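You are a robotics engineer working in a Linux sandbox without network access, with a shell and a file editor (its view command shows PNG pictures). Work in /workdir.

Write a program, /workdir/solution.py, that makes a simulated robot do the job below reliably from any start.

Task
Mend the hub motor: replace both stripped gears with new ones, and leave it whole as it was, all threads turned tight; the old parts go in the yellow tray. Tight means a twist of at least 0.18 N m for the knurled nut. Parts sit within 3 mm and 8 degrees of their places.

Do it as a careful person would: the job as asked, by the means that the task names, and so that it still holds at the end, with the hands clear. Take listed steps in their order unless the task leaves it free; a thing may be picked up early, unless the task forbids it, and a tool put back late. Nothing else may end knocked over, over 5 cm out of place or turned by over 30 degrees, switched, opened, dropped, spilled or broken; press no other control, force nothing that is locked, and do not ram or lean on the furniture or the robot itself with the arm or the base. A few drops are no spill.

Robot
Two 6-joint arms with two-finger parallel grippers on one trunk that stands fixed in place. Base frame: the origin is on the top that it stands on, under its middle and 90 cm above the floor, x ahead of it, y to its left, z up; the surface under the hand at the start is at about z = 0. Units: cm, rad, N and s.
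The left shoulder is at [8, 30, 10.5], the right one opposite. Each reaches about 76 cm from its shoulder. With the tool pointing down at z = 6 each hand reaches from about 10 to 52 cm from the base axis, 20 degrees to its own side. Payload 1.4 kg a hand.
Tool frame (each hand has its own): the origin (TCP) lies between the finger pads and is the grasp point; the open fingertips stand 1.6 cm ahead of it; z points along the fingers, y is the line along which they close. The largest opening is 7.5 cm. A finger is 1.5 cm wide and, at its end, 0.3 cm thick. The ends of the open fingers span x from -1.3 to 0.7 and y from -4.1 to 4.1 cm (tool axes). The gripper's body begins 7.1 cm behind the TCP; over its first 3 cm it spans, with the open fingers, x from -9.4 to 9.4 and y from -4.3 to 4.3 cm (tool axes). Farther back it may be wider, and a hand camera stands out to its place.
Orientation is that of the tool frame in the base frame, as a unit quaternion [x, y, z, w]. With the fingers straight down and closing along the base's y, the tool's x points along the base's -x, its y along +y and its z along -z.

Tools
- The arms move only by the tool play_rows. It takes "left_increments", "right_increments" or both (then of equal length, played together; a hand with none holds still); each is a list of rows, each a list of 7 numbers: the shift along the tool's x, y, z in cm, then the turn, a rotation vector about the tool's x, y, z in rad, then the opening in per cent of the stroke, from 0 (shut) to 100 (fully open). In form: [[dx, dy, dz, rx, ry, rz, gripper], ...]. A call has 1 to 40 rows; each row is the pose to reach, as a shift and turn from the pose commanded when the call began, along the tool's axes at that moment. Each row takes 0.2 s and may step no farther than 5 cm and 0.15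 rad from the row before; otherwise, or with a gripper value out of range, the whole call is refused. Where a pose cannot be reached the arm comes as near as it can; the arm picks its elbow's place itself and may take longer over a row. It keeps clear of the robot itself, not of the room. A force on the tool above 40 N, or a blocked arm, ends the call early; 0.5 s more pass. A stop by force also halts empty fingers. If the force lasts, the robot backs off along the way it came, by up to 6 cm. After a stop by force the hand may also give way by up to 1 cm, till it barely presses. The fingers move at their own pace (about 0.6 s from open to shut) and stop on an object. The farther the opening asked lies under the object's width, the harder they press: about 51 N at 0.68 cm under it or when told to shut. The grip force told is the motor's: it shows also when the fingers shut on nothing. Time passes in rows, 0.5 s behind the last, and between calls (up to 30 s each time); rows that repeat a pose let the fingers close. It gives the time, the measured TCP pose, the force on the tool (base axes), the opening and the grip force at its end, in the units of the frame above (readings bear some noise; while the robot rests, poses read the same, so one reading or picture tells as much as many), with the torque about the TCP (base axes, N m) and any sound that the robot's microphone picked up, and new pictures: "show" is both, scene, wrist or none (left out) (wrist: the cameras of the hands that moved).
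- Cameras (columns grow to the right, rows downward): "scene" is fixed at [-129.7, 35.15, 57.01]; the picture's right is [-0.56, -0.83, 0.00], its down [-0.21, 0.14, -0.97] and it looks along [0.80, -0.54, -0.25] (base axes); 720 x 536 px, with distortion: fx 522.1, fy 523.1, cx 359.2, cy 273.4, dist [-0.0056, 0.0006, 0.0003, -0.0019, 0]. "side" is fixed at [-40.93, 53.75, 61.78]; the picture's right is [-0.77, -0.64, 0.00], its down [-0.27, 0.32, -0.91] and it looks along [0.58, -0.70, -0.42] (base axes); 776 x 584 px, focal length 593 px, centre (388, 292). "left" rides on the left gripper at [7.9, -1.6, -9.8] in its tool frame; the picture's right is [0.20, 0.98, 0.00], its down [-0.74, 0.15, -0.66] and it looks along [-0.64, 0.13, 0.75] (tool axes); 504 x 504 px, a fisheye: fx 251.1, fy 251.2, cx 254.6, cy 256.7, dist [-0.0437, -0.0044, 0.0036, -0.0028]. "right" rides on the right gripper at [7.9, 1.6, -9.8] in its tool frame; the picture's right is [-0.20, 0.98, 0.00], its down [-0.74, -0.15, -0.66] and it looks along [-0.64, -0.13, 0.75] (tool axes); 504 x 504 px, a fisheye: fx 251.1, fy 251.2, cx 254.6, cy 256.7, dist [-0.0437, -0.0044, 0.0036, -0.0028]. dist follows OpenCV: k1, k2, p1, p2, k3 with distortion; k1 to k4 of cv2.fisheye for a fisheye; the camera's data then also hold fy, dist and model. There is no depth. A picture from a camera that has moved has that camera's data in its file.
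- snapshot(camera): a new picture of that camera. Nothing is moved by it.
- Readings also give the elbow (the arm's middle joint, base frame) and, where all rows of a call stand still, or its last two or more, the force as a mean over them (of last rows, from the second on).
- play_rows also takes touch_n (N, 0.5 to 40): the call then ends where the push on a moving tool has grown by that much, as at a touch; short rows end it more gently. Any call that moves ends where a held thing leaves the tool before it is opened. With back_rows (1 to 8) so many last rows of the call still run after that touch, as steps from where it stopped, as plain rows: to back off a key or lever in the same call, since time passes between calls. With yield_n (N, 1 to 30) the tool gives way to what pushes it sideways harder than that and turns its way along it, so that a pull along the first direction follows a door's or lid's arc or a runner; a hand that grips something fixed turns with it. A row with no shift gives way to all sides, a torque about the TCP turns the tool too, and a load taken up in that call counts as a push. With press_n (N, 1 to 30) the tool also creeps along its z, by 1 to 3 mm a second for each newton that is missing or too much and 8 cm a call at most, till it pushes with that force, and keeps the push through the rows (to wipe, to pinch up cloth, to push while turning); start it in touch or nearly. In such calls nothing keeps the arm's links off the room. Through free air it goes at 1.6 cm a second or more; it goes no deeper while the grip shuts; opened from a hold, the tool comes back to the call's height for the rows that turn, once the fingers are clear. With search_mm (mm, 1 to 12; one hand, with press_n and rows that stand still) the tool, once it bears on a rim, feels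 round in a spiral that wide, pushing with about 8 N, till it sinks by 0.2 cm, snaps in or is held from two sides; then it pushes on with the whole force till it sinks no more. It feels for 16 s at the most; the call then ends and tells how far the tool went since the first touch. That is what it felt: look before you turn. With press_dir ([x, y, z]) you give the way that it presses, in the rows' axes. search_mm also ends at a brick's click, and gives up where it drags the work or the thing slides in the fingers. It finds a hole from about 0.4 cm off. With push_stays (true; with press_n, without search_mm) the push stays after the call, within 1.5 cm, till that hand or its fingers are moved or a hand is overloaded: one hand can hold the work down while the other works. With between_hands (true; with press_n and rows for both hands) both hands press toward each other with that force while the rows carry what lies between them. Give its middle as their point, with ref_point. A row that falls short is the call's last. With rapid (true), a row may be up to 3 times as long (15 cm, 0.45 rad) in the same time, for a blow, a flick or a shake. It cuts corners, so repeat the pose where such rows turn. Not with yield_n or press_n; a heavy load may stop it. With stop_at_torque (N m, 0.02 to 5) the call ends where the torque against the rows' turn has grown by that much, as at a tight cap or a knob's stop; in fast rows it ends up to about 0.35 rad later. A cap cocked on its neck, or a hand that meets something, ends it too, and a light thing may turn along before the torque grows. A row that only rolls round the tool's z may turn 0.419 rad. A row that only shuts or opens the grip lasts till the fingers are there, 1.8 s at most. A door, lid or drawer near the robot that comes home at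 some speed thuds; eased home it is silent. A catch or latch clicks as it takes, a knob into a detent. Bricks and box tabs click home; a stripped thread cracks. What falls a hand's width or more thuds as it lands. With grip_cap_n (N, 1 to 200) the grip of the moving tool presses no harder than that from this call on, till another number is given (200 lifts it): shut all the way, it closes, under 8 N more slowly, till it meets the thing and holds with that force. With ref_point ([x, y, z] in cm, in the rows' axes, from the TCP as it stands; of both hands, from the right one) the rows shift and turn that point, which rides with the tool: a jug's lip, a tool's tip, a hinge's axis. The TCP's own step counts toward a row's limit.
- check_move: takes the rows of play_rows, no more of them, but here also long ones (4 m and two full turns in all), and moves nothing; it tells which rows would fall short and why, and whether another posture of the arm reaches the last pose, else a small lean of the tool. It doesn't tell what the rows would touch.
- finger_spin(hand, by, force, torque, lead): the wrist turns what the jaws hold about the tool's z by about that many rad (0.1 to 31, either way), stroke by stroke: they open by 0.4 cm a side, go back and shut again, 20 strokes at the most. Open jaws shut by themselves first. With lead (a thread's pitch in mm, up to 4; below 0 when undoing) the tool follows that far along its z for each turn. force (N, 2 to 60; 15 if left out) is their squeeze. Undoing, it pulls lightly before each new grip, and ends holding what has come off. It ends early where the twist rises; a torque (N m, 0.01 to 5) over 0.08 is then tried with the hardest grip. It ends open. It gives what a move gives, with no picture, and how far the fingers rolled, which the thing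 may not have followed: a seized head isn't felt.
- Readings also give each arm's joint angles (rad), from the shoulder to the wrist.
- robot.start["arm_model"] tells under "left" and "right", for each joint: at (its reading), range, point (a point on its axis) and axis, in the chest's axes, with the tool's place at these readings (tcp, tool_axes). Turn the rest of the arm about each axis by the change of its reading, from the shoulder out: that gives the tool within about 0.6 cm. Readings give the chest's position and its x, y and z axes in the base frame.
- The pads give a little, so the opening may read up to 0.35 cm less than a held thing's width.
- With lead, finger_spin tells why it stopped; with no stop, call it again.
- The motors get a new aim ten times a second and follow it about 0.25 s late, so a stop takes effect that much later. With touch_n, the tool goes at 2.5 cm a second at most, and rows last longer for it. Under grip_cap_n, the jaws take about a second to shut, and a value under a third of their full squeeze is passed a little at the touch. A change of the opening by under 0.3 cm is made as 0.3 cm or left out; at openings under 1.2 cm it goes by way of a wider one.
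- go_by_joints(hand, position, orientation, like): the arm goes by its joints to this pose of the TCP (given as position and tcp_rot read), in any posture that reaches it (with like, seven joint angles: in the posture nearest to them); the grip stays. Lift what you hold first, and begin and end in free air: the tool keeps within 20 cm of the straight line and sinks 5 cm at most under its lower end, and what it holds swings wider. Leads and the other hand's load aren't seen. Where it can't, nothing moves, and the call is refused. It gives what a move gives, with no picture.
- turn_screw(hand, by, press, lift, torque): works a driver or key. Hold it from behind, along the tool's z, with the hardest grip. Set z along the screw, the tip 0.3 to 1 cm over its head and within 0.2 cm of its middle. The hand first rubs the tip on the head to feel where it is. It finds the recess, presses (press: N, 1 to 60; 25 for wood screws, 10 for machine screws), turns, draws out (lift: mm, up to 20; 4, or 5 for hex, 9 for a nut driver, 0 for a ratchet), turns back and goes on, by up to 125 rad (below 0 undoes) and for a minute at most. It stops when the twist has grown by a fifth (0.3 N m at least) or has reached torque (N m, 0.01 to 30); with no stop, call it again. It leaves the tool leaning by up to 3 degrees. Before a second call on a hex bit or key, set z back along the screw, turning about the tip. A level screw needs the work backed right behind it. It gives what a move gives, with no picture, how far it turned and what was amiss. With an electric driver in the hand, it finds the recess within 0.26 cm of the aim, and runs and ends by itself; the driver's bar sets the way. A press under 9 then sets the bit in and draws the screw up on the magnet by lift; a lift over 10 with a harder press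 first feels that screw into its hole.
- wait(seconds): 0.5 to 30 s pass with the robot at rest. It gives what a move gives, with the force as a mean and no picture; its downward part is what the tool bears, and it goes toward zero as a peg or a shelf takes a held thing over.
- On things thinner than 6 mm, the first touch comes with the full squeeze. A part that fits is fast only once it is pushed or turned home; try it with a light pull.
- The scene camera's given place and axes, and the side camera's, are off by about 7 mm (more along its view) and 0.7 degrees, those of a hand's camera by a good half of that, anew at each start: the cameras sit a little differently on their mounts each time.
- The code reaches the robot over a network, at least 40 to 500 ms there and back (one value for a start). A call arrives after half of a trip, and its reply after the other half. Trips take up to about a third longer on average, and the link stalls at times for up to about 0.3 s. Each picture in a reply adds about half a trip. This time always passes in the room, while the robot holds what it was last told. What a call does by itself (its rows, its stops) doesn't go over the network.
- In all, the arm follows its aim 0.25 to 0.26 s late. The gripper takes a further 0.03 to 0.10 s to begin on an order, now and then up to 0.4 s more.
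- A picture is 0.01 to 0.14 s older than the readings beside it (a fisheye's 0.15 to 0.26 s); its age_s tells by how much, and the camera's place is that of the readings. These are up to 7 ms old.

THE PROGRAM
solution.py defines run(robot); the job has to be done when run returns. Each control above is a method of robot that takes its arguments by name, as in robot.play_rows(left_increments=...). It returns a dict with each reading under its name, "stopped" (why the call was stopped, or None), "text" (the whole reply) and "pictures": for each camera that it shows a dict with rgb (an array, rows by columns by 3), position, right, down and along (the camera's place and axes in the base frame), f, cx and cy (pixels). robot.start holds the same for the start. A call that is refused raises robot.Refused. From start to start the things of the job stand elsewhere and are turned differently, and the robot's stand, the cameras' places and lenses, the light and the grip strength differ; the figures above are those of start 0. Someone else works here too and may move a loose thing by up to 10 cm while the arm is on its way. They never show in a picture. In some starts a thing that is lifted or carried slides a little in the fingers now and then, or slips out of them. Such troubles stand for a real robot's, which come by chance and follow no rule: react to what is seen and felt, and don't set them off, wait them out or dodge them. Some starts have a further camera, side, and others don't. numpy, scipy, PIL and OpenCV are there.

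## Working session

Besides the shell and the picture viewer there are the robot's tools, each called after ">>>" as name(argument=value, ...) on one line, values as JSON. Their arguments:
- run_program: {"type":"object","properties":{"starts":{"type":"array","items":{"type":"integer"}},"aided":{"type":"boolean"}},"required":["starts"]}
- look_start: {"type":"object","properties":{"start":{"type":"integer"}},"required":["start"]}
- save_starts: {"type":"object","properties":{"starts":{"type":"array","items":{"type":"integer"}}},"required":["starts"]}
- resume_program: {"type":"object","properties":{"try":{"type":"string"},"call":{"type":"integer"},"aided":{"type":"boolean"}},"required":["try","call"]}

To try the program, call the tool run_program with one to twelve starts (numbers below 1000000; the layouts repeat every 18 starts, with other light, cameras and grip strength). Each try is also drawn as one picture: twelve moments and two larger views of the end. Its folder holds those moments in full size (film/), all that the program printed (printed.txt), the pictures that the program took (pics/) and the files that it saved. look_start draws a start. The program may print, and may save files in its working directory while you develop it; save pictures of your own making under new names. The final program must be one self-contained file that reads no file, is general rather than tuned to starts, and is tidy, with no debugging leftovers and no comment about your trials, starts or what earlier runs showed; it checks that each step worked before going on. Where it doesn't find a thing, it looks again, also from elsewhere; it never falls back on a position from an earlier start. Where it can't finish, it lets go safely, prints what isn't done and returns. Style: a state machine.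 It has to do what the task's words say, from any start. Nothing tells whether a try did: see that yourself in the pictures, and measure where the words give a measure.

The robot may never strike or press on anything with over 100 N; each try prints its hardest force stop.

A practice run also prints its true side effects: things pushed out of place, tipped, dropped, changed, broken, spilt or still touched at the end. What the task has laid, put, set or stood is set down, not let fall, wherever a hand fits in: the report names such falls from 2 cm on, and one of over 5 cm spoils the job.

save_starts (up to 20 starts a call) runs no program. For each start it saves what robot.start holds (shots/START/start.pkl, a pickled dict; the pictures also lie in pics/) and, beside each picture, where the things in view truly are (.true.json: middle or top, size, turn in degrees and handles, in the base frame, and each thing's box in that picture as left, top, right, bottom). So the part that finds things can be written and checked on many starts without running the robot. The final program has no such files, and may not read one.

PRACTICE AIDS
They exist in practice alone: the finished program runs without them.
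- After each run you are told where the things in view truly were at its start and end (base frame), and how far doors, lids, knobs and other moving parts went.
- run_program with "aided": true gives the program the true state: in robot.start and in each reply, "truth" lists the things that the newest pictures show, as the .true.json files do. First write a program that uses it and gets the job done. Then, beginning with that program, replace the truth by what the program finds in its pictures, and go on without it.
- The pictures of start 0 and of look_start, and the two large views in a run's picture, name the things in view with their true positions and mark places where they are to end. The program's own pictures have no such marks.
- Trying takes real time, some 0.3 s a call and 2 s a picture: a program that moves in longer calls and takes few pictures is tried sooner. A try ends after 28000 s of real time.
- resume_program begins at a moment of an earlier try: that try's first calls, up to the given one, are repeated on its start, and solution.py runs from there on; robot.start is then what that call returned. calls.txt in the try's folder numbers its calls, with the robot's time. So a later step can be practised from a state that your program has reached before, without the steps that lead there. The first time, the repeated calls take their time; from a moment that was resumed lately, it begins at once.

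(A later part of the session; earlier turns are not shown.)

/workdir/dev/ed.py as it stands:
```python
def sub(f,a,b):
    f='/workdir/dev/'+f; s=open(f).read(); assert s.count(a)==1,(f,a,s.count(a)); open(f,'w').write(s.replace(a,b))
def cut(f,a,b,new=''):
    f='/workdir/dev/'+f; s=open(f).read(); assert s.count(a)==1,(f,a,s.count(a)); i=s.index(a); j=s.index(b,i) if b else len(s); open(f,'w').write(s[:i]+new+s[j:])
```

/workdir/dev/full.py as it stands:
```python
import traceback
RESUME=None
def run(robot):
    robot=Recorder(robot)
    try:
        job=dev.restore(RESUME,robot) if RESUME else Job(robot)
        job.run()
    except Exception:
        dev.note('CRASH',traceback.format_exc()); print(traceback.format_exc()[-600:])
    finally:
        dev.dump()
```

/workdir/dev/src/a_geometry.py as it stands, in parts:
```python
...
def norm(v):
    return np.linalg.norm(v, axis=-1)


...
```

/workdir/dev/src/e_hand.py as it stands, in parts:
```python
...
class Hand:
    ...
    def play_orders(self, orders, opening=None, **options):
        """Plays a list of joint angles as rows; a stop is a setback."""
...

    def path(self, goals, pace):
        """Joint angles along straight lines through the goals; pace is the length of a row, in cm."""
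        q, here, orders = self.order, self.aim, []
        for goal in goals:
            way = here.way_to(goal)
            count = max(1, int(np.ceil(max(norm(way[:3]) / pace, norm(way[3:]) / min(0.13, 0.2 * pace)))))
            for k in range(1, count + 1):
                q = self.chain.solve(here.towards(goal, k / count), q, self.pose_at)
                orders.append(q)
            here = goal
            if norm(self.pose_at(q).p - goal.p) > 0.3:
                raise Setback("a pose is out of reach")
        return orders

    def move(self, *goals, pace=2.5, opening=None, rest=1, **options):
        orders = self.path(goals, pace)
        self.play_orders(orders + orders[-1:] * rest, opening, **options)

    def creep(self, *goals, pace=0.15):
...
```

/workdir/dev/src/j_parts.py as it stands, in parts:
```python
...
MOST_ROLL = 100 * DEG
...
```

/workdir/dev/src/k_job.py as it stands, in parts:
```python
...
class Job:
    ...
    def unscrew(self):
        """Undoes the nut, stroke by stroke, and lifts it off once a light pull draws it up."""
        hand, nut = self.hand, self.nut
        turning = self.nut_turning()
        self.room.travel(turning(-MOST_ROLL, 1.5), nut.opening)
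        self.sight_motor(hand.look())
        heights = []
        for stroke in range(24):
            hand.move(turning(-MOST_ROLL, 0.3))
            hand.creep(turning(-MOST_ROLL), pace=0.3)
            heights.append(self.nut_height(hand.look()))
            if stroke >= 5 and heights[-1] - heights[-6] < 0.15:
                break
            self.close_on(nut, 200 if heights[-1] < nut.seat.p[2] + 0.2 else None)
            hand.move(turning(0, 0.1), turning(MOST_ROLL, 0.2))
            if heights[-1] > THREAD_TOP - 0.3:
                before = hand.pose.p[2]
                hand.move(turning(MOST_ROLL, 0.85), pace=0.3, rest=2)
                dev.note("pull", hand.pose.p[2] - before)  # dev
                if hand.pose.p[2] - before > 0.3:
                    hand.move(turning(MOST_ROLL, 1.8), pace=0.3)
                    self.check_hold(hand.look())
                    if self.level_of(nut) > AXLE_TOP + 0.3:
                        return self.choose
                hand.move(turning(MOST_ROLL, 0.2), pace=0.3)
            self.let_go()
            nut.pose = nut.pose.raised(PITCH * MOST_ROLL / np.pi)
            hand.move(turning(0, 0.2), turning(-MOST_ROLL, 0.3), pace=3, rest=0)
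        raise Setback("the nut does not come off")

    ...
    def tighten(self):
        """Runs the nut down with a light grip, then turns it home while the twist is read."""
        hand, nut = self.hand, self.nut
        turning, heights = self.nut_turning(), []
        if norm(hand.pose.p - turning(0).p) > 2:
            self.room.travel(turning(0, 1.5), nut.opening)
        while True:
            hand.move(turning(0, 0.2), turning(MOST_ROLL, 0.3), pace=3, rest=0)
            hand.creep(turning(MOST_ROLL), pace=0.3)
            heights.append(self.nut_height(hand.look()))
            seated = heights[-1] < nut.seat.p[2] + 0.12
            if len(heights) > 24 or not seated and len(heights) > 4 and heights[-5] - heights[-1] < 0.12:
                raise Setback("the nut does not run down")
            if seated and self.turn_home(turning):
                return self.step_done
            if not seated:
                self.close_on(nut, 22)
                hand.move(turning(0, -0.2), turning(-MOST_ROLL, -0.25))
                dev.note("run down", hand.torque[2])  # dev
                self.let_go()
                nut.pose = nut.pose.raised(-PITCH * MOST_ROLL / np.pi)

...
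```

```bash
cd /workdir/runs && grep -E "\{" 026_start0/dev.txt | sed -E 's/.*(\{.*)/\1/' | sort | uniq -c | sort -rn | head; grep -E "^\[(46[6-9]|47[0-7]) " 026_start0/dev.txt | grep " at " | cut -c1-160; grep -E "^\[(3[4-9]|4[0-5]) " 026_start0/dev.txt | cut -c1-160; cat 026_start0/printed.txt
```

```text
[467 1050s]   at [31.99  6.58 12.69] lag [-0.25 -0.17  0.61] [-0.   0.1  0.2] F [-1.2  0.2 -1.7] Tz 0.03 w 4.11 0.0  
[468 1052s]   at [32.09  6.43 12.64] lag [ 1.02 -0.83  0.11] [ 0.1 -0.   0.3] F [-0.5  0.6 -1.5] Tz 0.01 w 4.11 0.0  
[469 1053s]   at [32.04  6.44 12.63] lag [ 0.74 -0.36  0.03] [ 0.3 -0.2  0.7] F [-1.8  1.2 -0.8] Tz 0.06 w 4.11 0.1  
[470 1056s]   at [31.88  6.21 12.52] lag [-0.21 -2.76 -1.17] [ 0.   0.  -0.5] F [-4.7  2.8 -4.2] Tz 0.07 w 4.11 0.0  
[471 1057s]   at [31.83  6.25 12.51] lag [-0.05 -1.62 -1.25] [ 0.1  0.1 -0.1] F [ 0.4 -0.2  0.6] Tz -0.03 w 2.81 51.2  
[472 1059s]   at [31.89  6.36 12.5 ] lag [-1.07 -2.16 -1.24] [-0.   0.1  0.8] F [-2.  -0.8 -0.6] Tz 0.08 w 2.81 51.7  
[473 1060s]   at [31.89  6.38 12.48] lag [-1.18 -1.6  -1.47] [0.1 0.3 0.8] F [-1.5  2.7  0.8] Tz 0.09 w 2.81 51.2  
[474 1062s]   at [31.89  6.41 12.5 ] lag [-0.7  -0.64 -1.25] [0.  0.4 0.8] F [-3.5  2.5  0. ] Tz 0.06 w 2.81 51.4  
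[475 1064s]   at [31.89  6.39 12.49] lag [-0.58 -0.51 -1.4 ] [0.1 0.6 2.5] F [-2.4  1.4  0.2] Tz 0.27 w 2.81 50.6  
[476 1066s]   at [32.08  6.27 12.49] lag [ 1.89 -0.86 -1.42] [0.  0.1 3.2] F [-2.   0.3  0.1] Tz 0.46 w 2.79 51.3  
[477 1067s]   at [32.11  6.37 12.48] lag [ 1.37 -0.92 -1.48] [0.  0.1 0.9] F [ 1.3  0.1 -0.3] Tz 0.07 w 4.09 0.0  
[34 74s]   at [32.02  6.3  12.71] lag [0.27 0.65 2.43] [-0.  -0.2  0. ] F [ 0.7 -1.4  1.9] Tz 0.01 w 2.81 50.8  
[35 81s]   at [31.83  6.48 12.8 ] lag [-0.98  1.81 -0.86] [ 0.8  0.4 -0.6] F [ 2.5 -1.8  1.3] Tz -0.08 w 2.81 50.6  
[36 82s]   at [31.85  6.49 12.79] lag [-0.76  1.88 -0.93] [ 0.9  0.4 -0.3] F [ 0.9 -1.2  0.7] Tz -0.04 w 4.1 0.0  
[37 89s]   at [32.17  6.48 12.95] lag [ 1.09 -0.13 -1.43] [0.2 0.2 0.3] F [ 2.9 -2.8  1.7] Tz 0.06 w 4.1 0.0  
[38 90s]   at [32.01  6.33 12.97] lag [ 0.58 -0.15 -1.19] [0.2 0.1 0.2] F [ 2.1 -0.9  1.1] Tz 0.03 w 4.1 0.1  
[39 91s]   at [31.92  6.43 12.77] lag [ 0.27  0.71 -1.33] [0.2 0.2 0.2] F [ 1.9 -1.   0.8] Tz -0.02 w 4.1 0.0  
[40 91s] look 36 [-0.2   0.03 -0.19  0.    0.04 -0.07]
[40 91s]   view 15
[40 91s] nut 11.468 0.787 36
[41 93s]   at [31.94  6.31 12.76] lag [ 0.63 -0.58 -1.05] [-0.1 -0.1  0.2] F [ 2.3 -1.3  0.6] Tz 0.02 w 2.82 51.3  
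[42 100s]   at [31.89  6.55 12.83] lag [-0.43  2.48 -1.56] [ 0.9  0.2 -0.8] F [ 2.4 -1.7  2.1] Tz -0.01 w 2.82 50.8  
[43 101s]   at [31.9   6.54 12.82] lag [-0.69  1.92 -1.62] [ 1.   0.3 -0.3] F [ 0.8 -0.1 -0.4] Tz -0.03 w 4.12 0.1  
[44 108s]   at [32.06  6.42 13.04] lag [ 0.34 -0.31 -1.42] [0.4 0.1 0.3] F [ 3.5 -3.4  3. ] Tz 0.1 w 4.12 0.1  
[45 109s]   at [31.94  6.41 13.04] lag [-0.08  0.68 -1.34] [0.3 0.1 0.5] F [ 0.6 -2.   0.3] Tz 0.08 w 4.12 0.0  
The motor is mended.
```

```bash
cd /workdir/dev && cat > p.py <<'E'
from ed import *
sub('src/e_hand.py','''    def path(self, goals, pace):
        """Joint angles along straight lines through the goals; pace is the length of a row, in cm."""''','''    def path(self, goals, pace, twist):
        """Joint angles along straight lines through the goals; a row is at most pace (cm) and twist (rad) long."""''')
sub('src/e_hand.py','''norm(way[3:]) / min(0.13, 0.2 * pace)))))''','''norm(way[3:]) / twist))))''')
sub('src/e_hand.py','''    def move(self, *goals, pace=2.5, opening=None, rest=1, **options):
        orders = self.path(goals, pace)
        self.play_orders(orders + orders[-1:] * rest, opening, **options)
''','''    def move(self, *goals, pace=2.5, rest=1):
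        orders = self.path(goals, pace, min(0.13, 0.2 * pace))
        self.play_orders(orders + orders[-1:] * rest)

    def spin(self, *goals):
        """Rolls the hand briskly through goals that lie close together."""
        orders = self.path(goals, 1, 0.3)
        self.play_orders(orders + orders[-1:], rapid=True)
''')
sub('src/k_job.py','''        heights = []
        for stroke in range(24):
            hand.move(turning(-MOST_ROLL, 0.3))
''','''        hand.move(turning(-MOST_ROLL, 0.3))
        heights = []
        for stroke in range(24):
''')
sub('src/k_job.py','''            hand.move(turning(0, 0.1), turning(MOST_ROLL, 0.2))''','''            hand.spin(turning(0, 0.1), turning(MOST_ROLL, 0.2))''')
sub('src/k_job.py','''            hand.move(turning(0, 0.2), turning(-MOST_ROLL, 0.3), pace=3, rest=0)''','''            hand.spin(turning(0, 0.2), turning(-MOST_ROLL, 0.3))''')
sub('src/k_job.py','''            hand.move(turning(0, 0.2), turning(MOST_ROLL, 0.3), pace=3, rest=0)''','''            hand.spin(turning(0, 0.2), turning(MOST_ROLL, 0.3))''')
sub('src/k_job.py','''                hand.move(turning(0, -0.2), turning(-MOST_ROLL, -0.25))''','''                hand.spin(turning(0, -0.2), turning(-MOST_ROLL, -0.25))''')
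E
python p.py && grep -n "opening=" src/k_job.py src/f_calibrate.py src/i_room.py; python build.py dev full.py
```

```text
src/i_room.py:99:    def travel(self, goal, opening=None, thing=None, hold=None):
```

>>> run_program(starts=[1,2,4,5,7,9,10,12,13,15,16,17])

```text
start 1: the program ran to its end; ended at 891 s after 470 calls; force stops 0; side effects: none; picture: runs/027_start1/film.png
truly, at the start (base frame, cm): planet gear middle [20.5, 17.4, 2.2], turned -88.0 degrees; planet gear middle [23.3, 26.3, 1.0], turned -117.0 degrees; motor cover middle [31.8, 6.3, 8.6], turned -90.0 degrees; seal spacer middle [31.8, 6.3, 10.9], turned -90.0 degrees; knurled nut middle [31.8, 6.3, 11.9], turned -90.0 degrees; yellow tray top [36.2, -21.1, 1.6], turned -90.0 degrees; scrap tray middle [36.2, -21.1, 2.7], turned -90.0 degrees; crimp press sliding table middle [54.0, -36.0, 3.8], slid to 12.0 (shut 0.0, open 12.0); wheel hub bearing middle [32.0, -47.0, 4.1], slid to 0.0 (shut 0.0, open 0.7); programmer start button middle [56.0, -18.2, 4.8], slid to -0.0 (shut 0.0, open 0.3); wheel hub middle [32.0, -47.0, 1.9], turned 0.0 degrees; motor shell middle [31.8, 6.3, 7.3], turned -90.0 degrees; programmer speed limit dial middle [59.5, -12.2, 6.6], turned to 0.0 degrees (shut 0.0, open 120.0); crimp press ram middle [66.5, -36.0, 16.7], slid to -0.0 (shut 0.0, open 3.6); pack charger mode dial middle [58.8, 25.3, 7.4], turned to 0.0 degrees (shut 0.0, open 120.0); pack charger start button middle [57.7, 18.3, 6.2], slid to -0.0 (shut 0.0, open 0.3)
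truly, at the end (base frame, cm): planet gear middle [34.4, 7.7, 6.4], turned -13.0 degrees; motor cover middle [31.7, 6.2, 8.6], turned -90.0 degrees; seal spacer middle [31.7, 6.2, 10.9], turned -93.0 degrees; knurled nut middle [31.8, 6.3, 11.9], turned -90.0 degrees; stripped gear middle [37.0, -19.8, 2.6], turned 24.0 degrees; stripped gear middle [37.5, -25.0, 2.6], turned -84.0 degrees; yellow tray top [36.2, -21.1, 1.6], turned -90.0 degrees; wheel hub bearing middle [32.0, -47.0, 4.1], slid to 0.0 (shut 0.0, open 0.7); wheel hub middle [32.0, -47.0, 1.9], turned 0.0 degrees; scrap tray middle [36.2, -21.1, 2.7], turned -90.0 degrees; crimp press sliding table middle [54.0, -36.0, 3.8], slid to 12.0 (shut 0.0, open 12.0); wheel hub bearing middle [26.0, -56.0, 4.1], slid to 0.0 (shut 0.0, open 0.7); motor shell middle [31.8, 6.3, 7.3], turned -91.0 degrees; wheel hub middle [26.0, -56.0, 1.9], turned 0.0 degrees; pack charger mode dial middle [58.8, 25.3, 7.4], turned to 0.0 degrees (shut 0.0, open 120.0); pack charger start button middle [57.7, 18.3, 6.2], slid to -0.0 (shut 0.0, open 0.3)
truly, parts that move: crimp press sliding table slides from 0 (shut) to 120 (open) mm: 120 at the start, 120 to 120 on the way, 120 at the end; wheel hub bearing slides from 0 (shut) to 7 (open) mm: 0 at the start, 0 to 0 on the way, 0 at the end; programmer start button slides from 0 (shut) to 3 (open) mm: -0 at the start, -0 to -0 on the way, -0 at the end; programmer speed limit dial turns from 0 (shut) to 120 (open) degrees: 0 at the start, 0 to 0 on the way, 0 at the end; crimp press ram slides from 0 (shut) to 36 (open) mm: -0 at the start, -0 to -0 on the way, -0 at the end; pack charger mode dial turns from 0 (shut) to 120 (open) degrees: 0 at the start, 0 to 0 on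 the way, 0 at the end; pack charger start button slides from 0 (shut) to 3 (open) mm: -0 at the start, -0 to -0 on the way, -0 at the end; load tester load button slides from 0 (shut) to 3 (open) mm: -0 at the start, -0 to -0 on the way, -0 at the end
Setback: the new gear is not where it was
The motor is mended.

start 2: the program ran to its end; ended at 967 s after 520 calls; force stops 0; side effects: none; picture: runs/027_start2/film.png
truly, at the start (base frame, cm): planet gear middle [22.1, 16.7, 2.2], turned 19.0 degrees; planet gear middle [30.6, 15.6, 2.2], turned -65.0 degrees; motor cover middle [31.8, 6.3, 8.6], turned -90.0 degrees; seal spacer middle [31.8, 6.3, 10.9], turned -90.0 degrees; knurled nut middle [31.8, 6.3, 11.9], turned -90.0 degrees; yellow tray top [36.2, -21.1, 1.6], turned -90.0 degrees; scrap tray middle [36.2, -21.1, 2.7], turned -90.0 degrees; crimp press sliding table middle [54.0, -36.0, 3.8], slid to 12.0 (shut 0.0, open 12.0); wheel hub bearing middle [32.0, -47.0, 4.1], slid to 0.0 (shut 0.0, open 0.7); programmer start button middle [56.0, -18.2, 4.8], slid to -0.0 (shut 0.0, open 0.3); wheel hub middle [32.0, -47.0, 1.9], turned 0.0 degrees; motor shell middle [31.8, 6.3, 7.3], turned -90.0 degrees; programmer speed limit dial middle [59.5, -12.2, 6.6], turned to 0.0 degrees (shut 0.0, open 120.0); crimp press ram middle [66.5, -36.0, 16.7], slid to -0.0 (shut 0.0, open 3.6); pack charger mode dial middle [58.8, 25.3, 7.4], turned to 0.0 degrees (shut 0.0, open 120.0); pack charger start button middle [57.7, 18.3, 6.2], slid to -0.0 (shut 0.0, open 0.3)
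truly, at the end (base frame, cm): planet gear middle [29.2, 7.9, 6.4], turned 38.0 degrees; planet gear middle [34.4, 7.8, 6.4], turned -91.0 degrees; motor cover middle [31.7, 6.3, 8.6], turned 7.0 degrees; seal spacer middle [31.7, 6.3, 10.9], turned -90.0 degrees; knurled nut middle [31.8, 6.3, 11.9], turned -108.0 degrees; stripped gear middle [37.3, -19.8, 2.6], turned 31.0 degrees; stripped gear middle [35.1, -24.7, 2.6], turned -84.0 degrees; yellow tray top [36.2, -21.1, 1.6], turned -90.0 degrees; wheel hub bearing middle [32.0, -47.0, 4.1], slid to 0.0 (shut 0.0, open 0.7); wheel hub middle [32.0, -47.0, 1.9], turned 0.0 degrees; scrap tray middle [36.2, -21.1, 2.7], turned -90.0 degrees; wheel hub bearing middle [26.0, -56.0, 4.1], slid to 0.0 (shut 0.0, open 0.7); crimp press sliding table middle [54.0, -36.0, 3.8], slid to 12.0 (shut 0.0, open 12.0); wheel hub middle [26.0, -56.0, 1.9], turned 0.0 degrees; motor shell middle [31.8, 6.3, 7.3], turned -91.0 degrees; pack charger mode dial middle [58.8, 25.3, 7.4], turned to 0.0 degrees (shut 0.0, open 120.0)
truly, parts that move: crimp press sliding table slides from 0 (shut) to 120 (open) mm: 120 at the start, 120 to 120 on the way, 120 at the end; wheel hub bearing slides from 0 (shut) to 7 (open) mm: 0 at the start, 0 to 0 on the way, 0 at the end; programmer start button slides from 0 (shut) to 3 (open) mm: -0 at the start, -0 to -0 on the way, -0 at the end; programmer speed limit dial turns from 0 (shut) to 120 (open) degrees: 0 at the start, 0 to 0 on the way, 0 at the end; crimp press ram slides from 0 (shut) to 36 (open) mm: -0 at the start, -0 to -0 on the way, -0 at the end; pack charger mode dial turns from 0 (shut) to 120 (open) degrees: 0 at the start, 0 to 0 on the way, 0 at the end; pack charger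 start button slides from 0 (shut) to 3 (open) mm: -0 at the start, -0 to -0 on the way, -0 at the end; load tester load button slides from 0 (shut) to 3 (open) mm: -0 at the start, -0 to -0 on the way, -0 at the end
Setback: the yellow tray is not where it was
Setback: the arm stopped short (stopped in row 11 (left hand): the held thing left the tool; the commanded pose is now the measured one)
Setback: the arm stopped short (stopped in row 6 (left hand): the held thing left the tool; the commanded pose is now the measured one)
The motor is mended.

start 4: the program ran to its end; ended at 987 s after 474 calls; force stops 0; side effects: none; picture: runs/027_start4/film.png
truly, at the start (base frame, cm): planet gear middle [25.3, 23.1, 2.2], turned 157.0 degrees; planet gear middle [36.9, 17.4, 2.2], turned -56.0 degrees; motor cover middle [31.8, 6.3, 8.6], turned -90.0 degrees; seal spacer middle [31.8, 6.3, 10.9], turned -90.0 degrees; knurled nut middle [31.8, 6.3, 11.9], turned -90.0 degrees; yellow tray top [36.2, -21.1, 1.6], turned -90.0 degrees; scrap tray middle [36.2, -21.1, 2.7], turned -90.0 degrees; crimp press sliding table middle [54.0, -36.0, 3.8], slid to 12.0 (shut 0.0, open 12.0); wheel hub bearing middle [32.0, -47.0, 4.1], slid to 0.0 (shut 0.0, open 0.7); wheel hub middle [32.0, -47.0, 1.9], turned 0.0 degrees; motor shell middle [31.8, 6.3, 7.3], turned -90.0 degrees; crimp press ram middle [66.5, -36.0, 16.7], slid to -0.0 (shut 0.0, open 3.6); pack charger mode dial middle [58.8, 25.3, 7.4], turned to 0.0 degrees (shut 0.0, open 120.0); wheel hub bearing middle [26.0, -56.0, 4.1], slid to 0.0 (shut 0.0, open 0.7); motor leaflet middle [48.2, 3.0, 14.9], turned -90.0 degrees; motor repair board middle [31.4, -1.9, 1.4], turned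 -90.0 degrees
truly, at the end (base frame, cm): planet gear middle [29.2, 7.9, 6.4], turned -14.0 degrees; motor cover middle [31.7, 6.4, 8.6], turned -91.0 degrees; seal spacer middle [31.8, 6.4, 10.9], turned -92.0 degrees; knurled nut middle [31.8, 6.3, 11.9], turned -107.0 degrees; stripped gear middle [37.0, -19.4, 2.6], turned 21.0 degrees; stripped gear middle [35.7, -24.0, 2.6], turned -75.0 degrees; yellow tray top [36.2, -21.2, 1.6], turned -90.0 degrees; wheel hub bearing middle [32.0, -47.0, 4.1], slid to 0.0 (shut 0.0, open 0.7); wheel hub middle [32.0, -47.0, 1.9], turned 0.0 degrees; scrap tray middle [36.2, -21.2, 2.7], turned -90.0 degrees; wheel hub bearing middle [26.0, -56.0, 4.1], slid to 0.0 (shut 0.0, open 0.7); crimp press sliding table middle [54.0, -36.0, 3.8], slid to 12.0 (shut 0.0, open 12.0); wheel hub middle [26.0, -56.0, 1.9], turned 0.0 degrees; motor shell middle [31.8, 6.3, 7.3], turned -91.0 degrees; pack charger mode dial middle [58.8, 25.3, 7.4], turned to 0.0 degrees (shut 0.0, open 120.0); motor leaflet middle [48.2, 3.0, 14.9], turned -90.0 degrees
truly, parts that move: crimp press sliding table slides from 0 (shut) to 120 (open) mm: 120 at the start, 120 to 120 on the way, 120 at the end; wheel hub bearing slides from 0 (shut) to 7 (open) mm: 0 at the start, 0 to 0 on the way, 0 at the end; crimp press ram slides from 0 (shut) to 36 (open) mm: -0 at the start, -0 to -0 on the way, -0 at the end; pack charger mode dial turns from 0 (shut) to 120 (open) degrees: 0 at the start, 0 to 0 on the way, 0 at the end; bearing press sliding table slides from 0 (shut) to 120 (open) mm: 120 at the start, 120 to 120 on the way, 120 at the end; load tester load button slides from 0 (shut) to 3 (open) mm: -0 at the start, -0 to -0 on the way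, -0 at the end; service bench left top drawer slides from 0 (shut) to 368 (open) mm: 0 at the start, 0 to 0 on the way, 0 at the end; pack charger start button slides from 0 (shut) to 3 (open) mm: -0 at the start, -0 to -0 on the way, -0 at the end
The motor is mended.

start 5: the program ran to its end; ended at 1009 s after 483 calls; force stops 0; side effects: none; picture: runs/027_start5/film.png
truly, at the start (base frame, cm): planet gear middle [19.8, 9.1, 2.0], turned 83.0 degrees; planet gear middle [24.0, 21.2, 2.2], turned -46.0 degrees; motor cover middle [31.8, 6.3, 8.6], turned -90.0 degrees; seal spacer middle [31.8, 6.3, 10.9], turned -90.0 degrees; knurled nut middle [31.8, 6.3, 11.9], turned -90.0 degrees; yellow tray top [36.2, -21.1, 1.6], turned -90.0 degrees; scrap tray middle [36.2, -21.1, 2.7], turned -90.0 degrees; crimp press sliding table middle [54.0, -36.0, 3.8], slid to 12.0 (shut 0.0, open 12.0); wheel hub bearing middle [32.0, -47.0, 4.1], slid to 0.0 (shut 0.0, open 0.7); programmer start button middle [56.0, -18.2, 4.8], slid to -0.0 (shut 0.0, open 0.3); wheel hub middle [32.0, -47.0, 1.9], turned 0.0 degrees; motor shell middle [31.8, 6.3, 7.3], turned -90.0 degrees; programmer speed limit dial middle [59.5, -12.2, 6.6], turned to 0.0 degrees (shut 0.0, open 120.0); crimp press ram middle [66.5, -36.0, 16.7], slid to -0.0 (shut 0.0, open 3.6); pack charger mode dial middle [58.8, 25.3, 7.4], turned to 0.0 degrees (shut 0.0, open 120.0); pack charger start button middle [57.7, 18.3, 6.2], slid to -0.0 (shut 0.0, open 0.3)
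truly, at the end (base frame, cm): planet gear middle [29.2, 7.8, 6.4], turned 117.0 degrees; planet gear middle [34.4, 7.8, 6.4], turned 12.0 degrees; motor cover middle [31.7, 6.3, 8.6], turned -94.0 degrees; seal spacer middle [31.8, 6.4, 10.9], turned -91.0 degrees; knurled nut middle [31.8, 6.3, 11.9], turned 89.0 degrees; stripped gear middle [37.2, -20.2, 2.6], turned 14.0 degrees; stripped gear middle [37.4, -24.9, 2.6], turned -60.0 degrees; yellow tray top [36.2, -21.1, 1.6], turned -90.0 degrees; wheel hub bearing middle [32.0, -47.0, 4.1], slid to 0.0 (shut 0.0, open 0.7); wheel hub middle [32.0, -47.0, 1.9], turned 0.0 degrees; scrap tray middle [36.2, -21.1, 2.7], turned -90.0 degrees; wheel hub bearing middle [26.0, -56.0, 4.1], slid to 0.0 (shut 0.0, open 0.7); crimp press sliding table middle [54.0, -36.0, 3.8], slid to 12.0 (shut 0.0, open 12.0); motor shell middle [31.8, 6.3, 7.3], turned -91.0 degrees; wheel hub middle [26.0, -56.0, 1.9], turned 0.0 degrees; pack charger mode dial middle [58.8, 25.3, 7.4], turned to 0.0 degrees (shut 0.0, open 120.0)
truly, parts that move: crimp press sliding table slides from 0 (shut) to 120 (open) mm: 120 at the start, 120 to 120 on the way, 120 at the end; wheel hub bearing slides from 0 (shut) to 7 (open) mm: 0 at the start, 0 to 0 on the way, 0 at the end; programmer start button slides from 0 (shut) to 3 (open) mm: -0 at the start, -0 to -0 on the way, -0 at the end; programmer speed limit dial turns from 0 (shut) to 120 (open) degrees: 0 at the start, 0 to 0 on the way, 0 at the end; crimp press ram slides from 0 (shut) to 36 (open) mm: -0 at the start, -0 to -0 on the way, -0 at the end; pack charger mode dial turns from 0 (shut) to 120 (open) degrees: 0 at the start, 0 to 0 on the way, 0 at the end; pack charger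 start button slides from 0 (shut) to 3 (open) mm: -0 at the start, -0 to -0 on the way, -0 at the end; service bench left top drawer slides from 0 (shut) to 368 (open) mm: 0 at the start, 0 to 0 on the way, 0 at the end
The motor is mended.

start 7: the program ran to its end; ended at 982 s after 493 calls; force stops 0; side effects: none; picture: runs/027_start7/film.png
truly, at the start (base frame, cm): planet gear middle [21.3, 17.7, 2.2], turned -176.0 degrees; planet gear middle [29.6, 26.1, 1.0], turned -55.0 degrees; motor cover middle [31.8, 6.3, 8.6], turned -90.0 degrees; seal spacer middle [31.8, 6.3, 10.9], turned -90.0 degrees; knurled nut middle [31.8, 6.3, 11.9], turned -90.0 degrees; yellow tray top [36.2, -21.1, 1.6], turned -90.0 degrees; scrap tray middle [36.2, -21.1, 2.7], turned -90.0 degrees; crimp press sliding table middle [54.0, -36.0, 3.8], slid to 12.0 (shut 0.0, open 12.0); wheel hub bearing middle [32.0, -47.0, 4.1], slid to 0.0 (shut 0.0, open 0.7); programmer start button middle [56.0, -18.2, 4.8], slid to -0.0 (shut 0.0, open 0.3); wheel hub middle [32.0, -47.0, 1.9], turned 0.0 degrees; motor shell middle [31.8, 6.3, 7.3], turned -90.0 degrees; programmer speed limit dial middle [59.5, -12.2, 6.6], turned to 0.0 degrees (shut 0.0, open 120.0); crimp press ram middle [66.5, -36.0, 16.7], slid to -0.0 (shut 0.0, open 3.6); pack charger mode dial middle [58.8, 25.3, 7.4], turned to 0.0 degrees (shut 0.0, open 120.0); pack charger start button middle [57.7, 18.3, 6.2], slid to -0.0 (shut 0.0, open 0.3)
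truly, at the end (base frame, cm): planet gear middle [34.4, 7.7, 6.4], turned -116.0 degrees; planet gear middle [29.2, 7.9, 6.4], turned -90.0 degrees; motor cover middle [31.7, 6.4, 8.6], turned -91.0 degrees; seal spacer middle [31.7, 6.3, 10.9], turned -92.0 degrees; knurled nut middle [31.8, 6.3, 11.9], turned -154.0 degrees; stripped gear middle [37.8, -20.2, 2.6], turned -27.0 degrees; stripped gear middle [36.2, -25.1, 2.6], turned -82.0 degrees; yellow tray top [36.2, -21.1, 1.6], turned -90.0 degrees; wheel hub bearing middle [32.0, -47.0, 4.1], slid to 0.0 (shut 0.0, open 0.7); wheel hub middle [32.0, -47.0, 1.9], turned 0.0 degrees; scrap tray middle [36.2, -21.1, 2.7], turned -90.0 degrees; wheel hub bearing middle [26.0, -56.0, 4.1], slid to 0.0 (shut 0.0, open 0.7); crimp press sliding table middle [54.0, -36.0, 3.8], slid to 12.0 (shut 0.0, open 12.0); motor shell middle [31.8, 6.3, 7.3], turned -91.0 degrees; wheel hub middle [26.0, -56.0, 1.9], turned 0.0 degrees; pack charger mode dial middle [58.8, 25.3, 7.4], turned to 0.0 degrees (shut 0.0, open 120.0)
truly, parts that move: crimp press sliding table slides from 0 (shut) to 120 (open) mm: 120 at the start, 120 to 120 on the way, 120 at the end; wheel hub bearing slides from 0 (shut) to 7 (open) mm: 0 at the start, 0 to 0 on the way, 0 at the end; programmer start button slides from 0 (shut) to 3 (open) mm: -0 at the start, -0 to -0 on the way, -0 at the end; programmer speed limit dial turns from 0 (shut) to 120 (open) degrees: 0 at the start, 0 to 0 on the way, 0 at the end; crimp press ram slides from 0 (shut) to 36 (open) mm: -0 at the start, -0 to -0 on the way, -0 at the end; pack charger mode dial turns from 0 (shut) to 120 (open) degrees: 0 at the start, 0 to 0 on the way, 0 at the end; pack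 charger start button slides from 0 (shut) to 3 (open) mm: -0 at the start, -0 to -0 on the way, -0 at the end; load tester load button slides from 0 (shut) to 3 (open) mm: -0 at the start, -0 to -0 on the way, -0 at the end
Setback: the nut is not where it was
The motor is mended.

start 9: the program ran to its end; ended at 535 s after 229 calls; force stops 0; side effects: none; picture: runs/027_start9/film.png
truly, at the start (base frame, cm): planet gear middle [25.8, 26.2, 1.0], turned 134.0 degrees; planet gear middle [21.6, 16.1, 2.2], turned 41.0 degrees; motor cover middle [31.8, 6.3, 8.6], turned -90.0 degrees; seal spacer middle [31.8, 6.3, 10.9], turned -90.0 degrees; knurled nut middle [31.8, 6.3, 11.9], turned -90.0 degrees; yellow tray top [36.2, -21.1, 1.6], turned -90.0 degrees; scrap tray middle [36.2, -21.1, 2.7], turned -90.0 degrees; crimp press sliding table middle [54.0, -36.0, 3.8], slid to 12.0 (shut 0.0, open 12.0); wheel hub bearing middle [32.0, -47.0, 4.1], slid to 0.0 (shut 0.0, open 0.7); wheel hub middle [32.0, -47.0, 1.9], turned 0.0 degrees; motor shell middle [31.8, 6.3, 7.3], turned -90.0 degrees; programmer speed limit dial middle [59.5, -12.2, 6.6], turned to 0.0 degrees (shut 0.0, open 120.0); crimp press ram middle [66.5, -36.0, 16.7], slid to -0.0 (shut 0.0, open 3.6); pack charger mode dial middle [58.8, 25.3, 7.4], turned to 0.0 degrees (shut 0.0, open 120.0); wheel hub bearing middle [26.0, -56.0, 4.1], slid to 0.0 (shut 0.0, open 0.7); motor leaflet middle [48.2, 3.0, 14.9], turned -90.0 degrees
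truly, at the end (base frame, cm): planet gear middle [31.8, 3.3, 6.4], turned -90.0 degrees; planet gear middle [25.8, 26.2, 1.0], turned 134.0 degrees; planet gear middle [21.6, 16.1, 2.2], turned 41.0 degrees; gear retainer middle [39.7, 41.9, 0.6], turned -65.0 degrees; motor cover middle [32.9, 54.0, 1.8], turned -5.0 degrees; seal spacer middle [29.2, 42.5, 0.5], turned -19.0 degrees; knurled nut middle [32.3, 35.5, 0.6], turned -105.0 degrees; stripped gear middle [37.2, -19.6, 2.6], turned 30.0 degrees; stripped gear middle [20.3, 52.4, 1.0], turned 51.0 degrees; yellow tray top [36.2, -21.1, 1.6], turned -90.0 degrees; wheel hub bearing middle [32.0, -47.0, 4.1], slid to 0.0 (shut 0.0, open 0.7); wheel hub middle [32.0, -47.0, 1.9], turned 0.0 degrees; scrap tray middle [36.2, -21.1, 2.7], turned -90.0 degrees; wheel hub bearing middle [26.0, -56.0, 4.1], slid to 0.0 (shut 0.0, open 0.7); crimp press sliding table middle [54.0, -36.0, 3.8], slid to 12.0 (shut 0.0, open 12.0); wheel hub middle [26.0, -56.0, 1.9], turned 0.0 degrees
truly, parts that move: crimp press sliding table slides from 0 (shut) to 120 (open) mm: 120 at the start, 120 to 120 on the way, 120 at the end; wheel hub bearing slides from 0 (shut) to 7 (open) mm: 0 at the start, 0 to 0 on the way, 0 at the end; programmer speed limit dial turns from 0 (shut) to 120 (open) degrees: 0 at the start, 0 to 0 on the way, 0 at the end; crimp press ram slides from 0 (shut) to 36 (open) mm: -0 at the start, -0 to -0 on the way, -0 at the end; pack charger mode dial turns from 0 (shut) to 120 (open) degrees: 0 at the start, 0 to 0 on the way, 0 at the end; load tester load button slides from 0 (shut) to 3 (open) mm: -0 at the start, -0 to -0 on the way, -0 at the end; bearing press sliding table slides from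 0 (shut) to 120 (open) mm: 120 at the start, 120 to 120 on the way, 120 at the end; service bench left top drawer slides from 0 (shut) to 368 (open) mm: 0 at the start, 0 to 0 on the way, 0 at the end
Setback: the yellow tray is not where it was
Setback: a pose is out of reach
Setback: a pose is out of reach
Setback: a pose is out of reach
Setback: a pose is out of reach
Setback: a pose is out of reach
Setback: a pose is out of reach
Not done: scrap the stripped gear, mount the new gear, mount the new gear, mount the retainer, mount the cover, mount the spacer, mount the nut, tighten, review.

start 10: the program ran to its end; ended at 965 s after 467 calls; force stops 0; side effects: none; picture: runs/027_start10/film.png
truly, at the start (base frame, cm): planet gear middle [24.3, 21.3, 2.2], turned -12.0 degrees; planet gear middle [30.4, 20.7, 2.2], turned 175.0 degrees; motor cover middle [31.8, 6.3, 8.6], turned -90.0 degrees; seal spacer middle [31.8, 6.3, 10.9], turned -90.0 degrees; knurled nut middle [31.8, 6.3, 11.9], turned -90.0 degrees; yellow tray top [36.2, -21.1, 1.6], turned -90.0 degrees; scrap tray middle [36.2, -21.1, 2.7], turned -90.0 degrees; crimp press sliding table middle [54.0, -36.0, 3.8], slid to 12.0 (shut 0.0, open 12.0); wheel hub bearing middle [32.0, -47.0, 4.1], slid to 0.0 (shut 0.0, open 0.7); wheel hub middle [32.0, -47.0, 1.9], turned 0.0 degrees; motor shell middle [31.8, 6.3, 7.3], turned -90.0 degrees; programmer speed limit dial middle [59.5, -12.2, 6.6], turned to 0.0 degrees (shut 0.0, open 120.0); crimp press ram middle [66.5, -36.0, 16.7], slid to -0.0 (shut 0.0, open 3.6); pack charger mode dial middle [58.8, 25.3, 7.4], turned to 0.0 degrees (shut 0.0, open 120.0); pack charger start button middle [57.7, 18.3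, 6.2], slid to -0.0 (shut 0.0, open 0.3); wheel hub bearing middle [26.0, -56.0, 4.1], slid to 0.0 (shut 0.0, open 0.7)
truly, at the end (base frame, cm): planet gear middle [29.2, 7.9, 6.4], turned -13.0 degrees; planet gear middle [34.4, 7.8, 6.4], turned -142.0 degrees; motor cover middle [31.7, 6.3, 8.6], turned -90.0 degrees; seal spacer middle [31.7, 6.3, 10.9], turned -91.0 degrees; knurled nut middle [31.8, 6.3, 11.9], turned -97.0 degrees; stripped gear middle [37.1, -21.0, 2.6], turned -24.0 degrees; stripped gear middle [35.2, -25.4, 2.6], turned -88.0 degrees; yellow tray top [36.1, -21.1, 1.6], turned -90.0 degrees; wheel hub bearing middle [32.0, -47.0, 4.1], slid to 0.0 (shut 0.0, open 0.7); wheel hub middle [32.0, -47.0, 1.9], turned 0.0 degrees; scrap tray middle [36.1, -21.1, 2.7], turned -90.0 degrees; crimp press sliding table middle [54.0, -36.0, 3.8], slid to 12.0 (shut 0.0, open 12.0); wheel hub bearing middle [26.0, -56.0, 4.1], slid to 0.0 (shut 0.0, open 0.7); motor shell middle [31.8, 6.3, 7.3], turned -91.0 degrees; wheel hub middle [26.0, -56.0, 1.9], turned 0.0 degrees; pack charger mode dial middle [58.8, 25.3, 7.4], turned to 0.0 degrees (shut 0.0, open 120.0)
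truly, parts that move: crimp press sliding table slides from 0 (shut) to 120 (open) mm: 120 at the start, 120 to 120 on the way, 120 at the end; wheel hub bearing slides from 0 (shut) to 7 (open) mm: 0 at the start, 0 to 0 on the way, 0 at the end; programmer speed limit dial turns from 0 (shut) to 120 (open) degrees: 0 at the start, 0 to 0 on the way, 0 at the end; crimp press ram slides from 0 (shut) to 36 (open) mm: -0 at the start, -0 to -0 on the way, -0 at the end; pack charger mode dial turns from 0 (shut) to 120 (open) degrees: 0 at the start, 0 to 0 on the way, 0 at the end; pack charger start button slides from 0 (shut) to 3 (open) mm: -0 at the start, -0 to -0 on the way, -0 at the end; load tester load button slides from 0 (shut) to 3 (open) mm: -0 at the start, -0 to -0 on the way, -0 at the end; service bench left top drawer slides from 0 (shut) to 368 (open) mm: 0 at the start, 0 to 0 on the way, 0 at the end
The motor is mended.

start 12: the program ran to its end; ended at 872 s after 481 calls; force stops 0; side effects: none; picture: runs/027_start12/film.png
truly, at the start (base frame, cm): planet gear middle [28.2, 21.2, 2.2], turned 176.0 degrees; planet gear middle [38.0, 15.8, 2.2], turned -102.0 degrees; motor cover middle [31.8, 6.3, 8.6], turned -90.0 degrees; seal spacer middle [31.8, 6.3, 10.9], turned -90.0 degrees; knurled nut middle [31.8, 6.3, 11.9], turned -90.0 degrees; yellow tray top [36.2, -21.1, 1.6], turned -90.0 degrees; scrap tray middle [36.2, -21.1, 2.7], turned -90.0 degrees; crimp press sliding table middle [54.0, -36.0, 3.8], slid to 12.0 (shut 0.0, open 12.0); wheel hub bearing middle [32.0, -47.0, 4.1], slid to 0.0 (shut 0.0, open 0.7); wheel hub middle [32.0, -47.0, 1.9], turned 0.0 degrees; motor shell middle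 [31.8, 6.3, 7.3], turned -90.0 degrees; programmer speed limit dial middle [59.5, -12.2, 6.6], turned to 0.0 degrees (shut 0.0, open 120.0); crimp press ram middle [66.5, -36.0, 16.7], slid to -0.0 (shut 0.0, open 3.6); pack charger mode dial middle [58.8, 25.3, 7.4], turned to 0.0 degrees (shut 0.0, open 120.0); pack charger start button middle [57.7, 18.3, 6.2], slid to -0.0 (shut 0.0, open 0.3); wheel hub bearing middle [26.0, -56.0, 4.1], slid to 0.0 (shut 0.0, open 0.7)
truly, at the end (base frame, cm): planet gear middle [29.2, 7.8, 6.4], turned 165.0 degrees; planet gear middle [34.4, 7.7, 6.4], turned 11.0 degrees; motor cover middle [31.7, 6.3, 8.6], turned -11.0 degrees; seal spacer middle [31.7, 6.3, 10.9], turned -93.0 degrees; knurled nut middle [31.8, 6.3, 11.9], turned -106.0 degrees; stripped gear middle [37.6, -20.8, 2.6], turned 18.0 degrees; stripped gear middle [35.9, -25.5, 2.6], turned -64.0 degrees; yellow tray top [36.2, -21.1, 1.6], turned -90.0 degrees; wheel hub bearing middle [32.0, -47.0, 4.1], slid to 0.0 (shut 0.0, open 0.7); wheel hub middle [32.0, -47.0, 1.9], turned 0.0 degrees; scrap tray middle [36.2, -21.1, 2.7], turned -90.0 degrees; wheel hub bearing middle [26.0, -56.0, 4.1], slid to 0.0 (shut 0.0, open 0.7); crimp press sliding table middle [54.0, -36.0, 3.8], slid to 12.0 (shut 0.0, open 12.0); wheel hub middle [26.0, -56.0, 1.9], turned 0.0 degrees; motor shell middle [31.8, 6.3, 7.3], turned -91.0 degrees; pack charger mode dial middle [58.8, 25.3, 7.4], turned to 0.0 degrees (shut 0.0, open 120.0)
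truly, parts that move: crimp press sliding table slides from 0 (shut) to 120 (open) mm: 120 at the start, 120 to 120 on the way, 120 at the end; wheel hub bearing slides from 0 (shut) to 7 (open) mm: 0 at the start, 0 to 0 on the way, 0 at the end; programmer speed limit dial turns from 0 (shut) to 120 (open) degrees: 0 at the start, 0 to 0 on the way, 0 at the end; crimp press ram slides from 0 (shut) to 36 (open) mm: -0 at the start, -0 to -0 on the way, -0 at the end; pack charger mode dial turns from 0 (shut) to 120 (open) degrees: 0 at the start, 0 to 0 on the way, 0 at the end; pack charger start button slides from 0 (shut) to 3 (open) mm: -0 at the start, -0 to -0 on the way, -0 at the end; load tester load button slides from 0 (shut) to 3 (open) mm: -0 at the start, -0 to -0 on the way, -0 at the end; service bench left top drawer slides from 0 (shut) to 368 (open) mm: 0 at the start, 0 to 0 on the way, 0 at the end
Setback: the cover is not where it was
The motor is mended.

start 13: the program ran to its end; ended at 932 s after 477 calls; force stops 0; side effects: none; picture: runs/027_start13/film.png
truly, at the start (base frame, cm): planet gear middle [27.4, 26.4, 1.0], turned -144.0 degrees; planet gear middle [37.7, 16.9, 2.2], turned 33.0 degrees; motor cover middle [31.8, 6.3, 8.6], turned -90.0 degrees; seal spacer middle [31.8, 6.3, 10.9], turned -90.0 degrees; knurled nut middle [31.8, 6.3, 11.9], turned -90.0 degrees; yellow tray top [36.2, -21.1, 1.6], turned -90.0 degrees; scrap tray middle [36.2, -21.1, 2.7], turned -90.0 degrees; crimp press sliding table middle [54.0, -36.0, 3.8], slid to 12.0 (shut 0.0, open 12.0); wheel hub bearing middle [32.0, -47.0, 4.1], slid to 0.0 (shut 0.0, open 0.7); wheel hub middle [32.0, -47.0, 1.9], turned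 0.0 degrees; motor shell middle [31.8, 6.3, 7.3], turned -90.0 degrees; programmer speed limit dial middle [59.5, -12.2, 6.6], turned to 0.0 degrees (shut 0.0, open 120.0); crimp press ram middle [66.5, -36.0, 16.7], slid to -0.0 (shut 0.0, open 3.6); pack charger mode dial middle [58.8, 25.3, 7.4], turned to 0.0 degrees (shut 0.0, open 120.0); wheel hub bearing middle [26.0, -56.0, 4.1], slid to 0.0 (shut 0.0, open 0.7); motor leaflet middle [48.2, 3.0, 14.9], turned -90.0 degrees
truly, at the end (base frame, cm): planet gear middle [34.4, 7.8, 6.4], turned 141.0 degrees; motor cover middle [31.7, 6.4, 8.6], turned -90.0 degrees; seal spacer middle [31.7, 6.4, 10.9], turned -91.0 degrees; knurled nut middle [31.8, 6.3, 11.9], turned -102.0 degrees; stripped gear middle [36.6, -18.7, 2.6], turned 25.0 degrees; stripped gear middle [36.9, -23.9, 2.6], turned -81.0 degrees; yellow tray top [36.2, -21.1, 1.6], turned -90.0 degrees; wheel hub bearing middle [32.0, -47.0, 4.1], slid to 0.0 (shut 0.0, open 0.7); wheel hub middle [32.0, -47.0, 1.9], turned 0.0 degrees; scrap tray middle [36.2, -21.1, 2.7], turned -90.0 degrees; wheel hub bearing middle [26.0, -56.0, 4.1], slid to 0.0 (shut 0.0, open 0.7); crimp press sliding table middle [54.0, -36.0, 3.8], slid to 12.0 (shut 0.0, open 12.0); wheel hub middle [26.0, -56.0, 1.9], turned 0.0 degrees; motor shell middle [31.8, 6.3, 7.3], turned -90.0 degrees; pack charger mode dial middle [58.8, 25.3, 7.4], turned to 0.0 degrees (shut 0.0, open 120.0); motor leaflet middle [48.2, 3.0, 14.9], turned -90.0 degrees
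truly, parts that move: crimp press sliding table slides from 0 (shut) to 120 (open) mm: 120 at the start, 120 to 120 on the way, 120 at the end; wheel hub bearing slides from 0 (shut) to 7 (open) mm: 0 at the start, 0 to 0 on the way, 0 at the end; programmer speed limit dial turns from 0 (shut) to 120 (open) degrees: 0 at the start, 0 to 0 on the way, 0 at the end; crimp press ram slides from 0 (shut) to 36 (open) mm: -0 at the start, -0 to -0 on the way, -0 at the end; pack charger mode dial turns from 0 (shut) to 120 (open) degrees: 0 at the start, 0 to 0 on the way, 0 at the end; load tester load button slides from 0 (shut) to 3 (open) mm: -0 at the start, -0 to -0 on the way, -0 at the end; bearing press sliding table slides from 0 (shut) to 120 (open) mm: 120 at the start, 120 to 120 on the way, 120 at the end; service bench left top drawer slides from 0 (shut) to 368 (open) mm: 0 at the start, 0 to 0 on the way, 0 at the end
The motor is mended.

start 15: the program ran to its end; ended at 957 s after 483 calls; force stops 0; side effects: none; picture: runs/027_start15/film.png
truly, at the start (base frame, cm): planet gear middle [25.9, 21.9, 2.2], turned 174.0 degrees; planet gear middle [33.9, 19.6, 2.2], turned -39.0 degrees; motor cover middle [31.8, 6.3, 8.6], turned -90.0 degrees; seal spacer middle [31.8, 6.3, 10.9], turned -90.0 degrees; knurled nut middle [31.8, 6.3, 11.9], turned -90.0 degrees; yellow tray top [36.2, -21.1, 1.6], turned -90.0 degrees; scrap tray middle [36.2, -21.1, 2.7], turned -90.0 degrees; crimp press sliding table middle [54.0, -36.0, 3.8], slid to 12.0 (shut 0.0, open 12.0); wheel hub bearing middle [32.0, -47.0, 4.1], slid to 0.0 (shut 0.0, open 0.7); programmer start button middle [56.0, -18.2, 4.8], slid to -0.0 (shut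 0.0, open 0.3); wheel hub middle [32.0, -47.0, 1.9], turned 0.0 degrees; motor shell middle [31.8, 6.3, 7.3], turned -90.0 degrees; programmer speed limit dial middle [59.5, -12.2, 6.6], turned to 0.0 degrees (shut 0.0, open 120.0); crimp press ram middle [66.5, -36.0, 16.7], slid to -0.0 (shut 0.0, open 3.6); pack charger mode dial middle [58.8, 25.3, 7.4], turned to 0.0 degrees (shut 0.0, open 120.0); pack charger start button middle [57.7, 18.3, 6.2], slid to -0.0 (shut 0.0, open 0.3)
truly, at the end (base frame, cm): planet gear middle [29.2, 7.8, 6.4], turned 166.0 degrees; planet gear middle [34.3, 7.8, 6.4], turned 39.0 degrees; motor cover middle [31.7, 6.4, 8.6], turned -90.0 degrees; seal spacer middle [31.7, 6.4, 10.9], turned -90.0 degrees; knurled nut middle [31.8, 6.3, 11.9], turned -103.0 degrees; stripped gear middle [36.7, -20.0, 2.6], turned 32.0 degrees; stripped gear middle [35.3, -24.5, 2.6], turned -81.0 degrees; yellow tray top [36.2, -21.1, 1.6], turned -90.0 degrees; wheel hub bearing middle [32.0, -47.0, 4.1], slid to 0.0 (shut 0.0, open 0.7); wheel hub middle [32.0, -47.0, 1.9], turned 0.0 degrees; scrap tray middle [36.2, -21.1, 2.7], turned -90.0 degrees; wheel hub bearing middle [26.0, -56.0, 4.1], slid to 0.0 (shut 0.0, open 0.7); crimp press sliding table middle [54.0, -36.0, 3.8], slid to 12.0 (shut 0.0, open 12.0); motor shell middle [31.8, 6.3, 7.3], turned -90.0 degrees; wheel hub middle [26.0, -56.0, 1.9], turned 0.0 degrees; pack charger mode dial middle [58.8, 25.3, 7.4], turned to 0.0 degrees (shut 0.0, open 120.0)
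truly, parts that move: crimp press sliding table slides from 0 (shut) to 120 (open) mm: 120 at the start, 120 to 120 on the way, 120 at the end; wheel hub bearing slides from 0 (shut) to 7 (open) mm: 0 at the start, 0 to 0 on the way, 0 at the end; programmer start button slides from 0 (shut) to 3 (open) mm: -0 at the start, -0 to -0 on the way, -0 at the end; programmer speed limit dial turns from 0 (shut) to 120 (open) degrees: 0 at the start, 0 to 0 on the way, 0 at the end; crimp press ram slides from 0 (shut) to 36 (open) mm: -0 at the start, -0 to -0 on the way, -0 at the end; pack charger mode dial turns from 0 (shut) to 120 (open) degrees: 0 at the start, 0 to 0 on the way, 0 at the end; pack charger start button slides from 0 (shut) to 3 (open) mm: -0 at the start, -0 to -0 on the way, -0 at the end; load tester load button slides from 0 (shut) to 3 (open) mm: -0 at the start, -0 to -0 on the way, -0 at the end
Setback: the spacer does not go down
The motor is mended.

start 16: the program ran to its end; ended at 1536 s after 602 calls; force stops 0; side effects: none; picture: runs/027_start16/film.png
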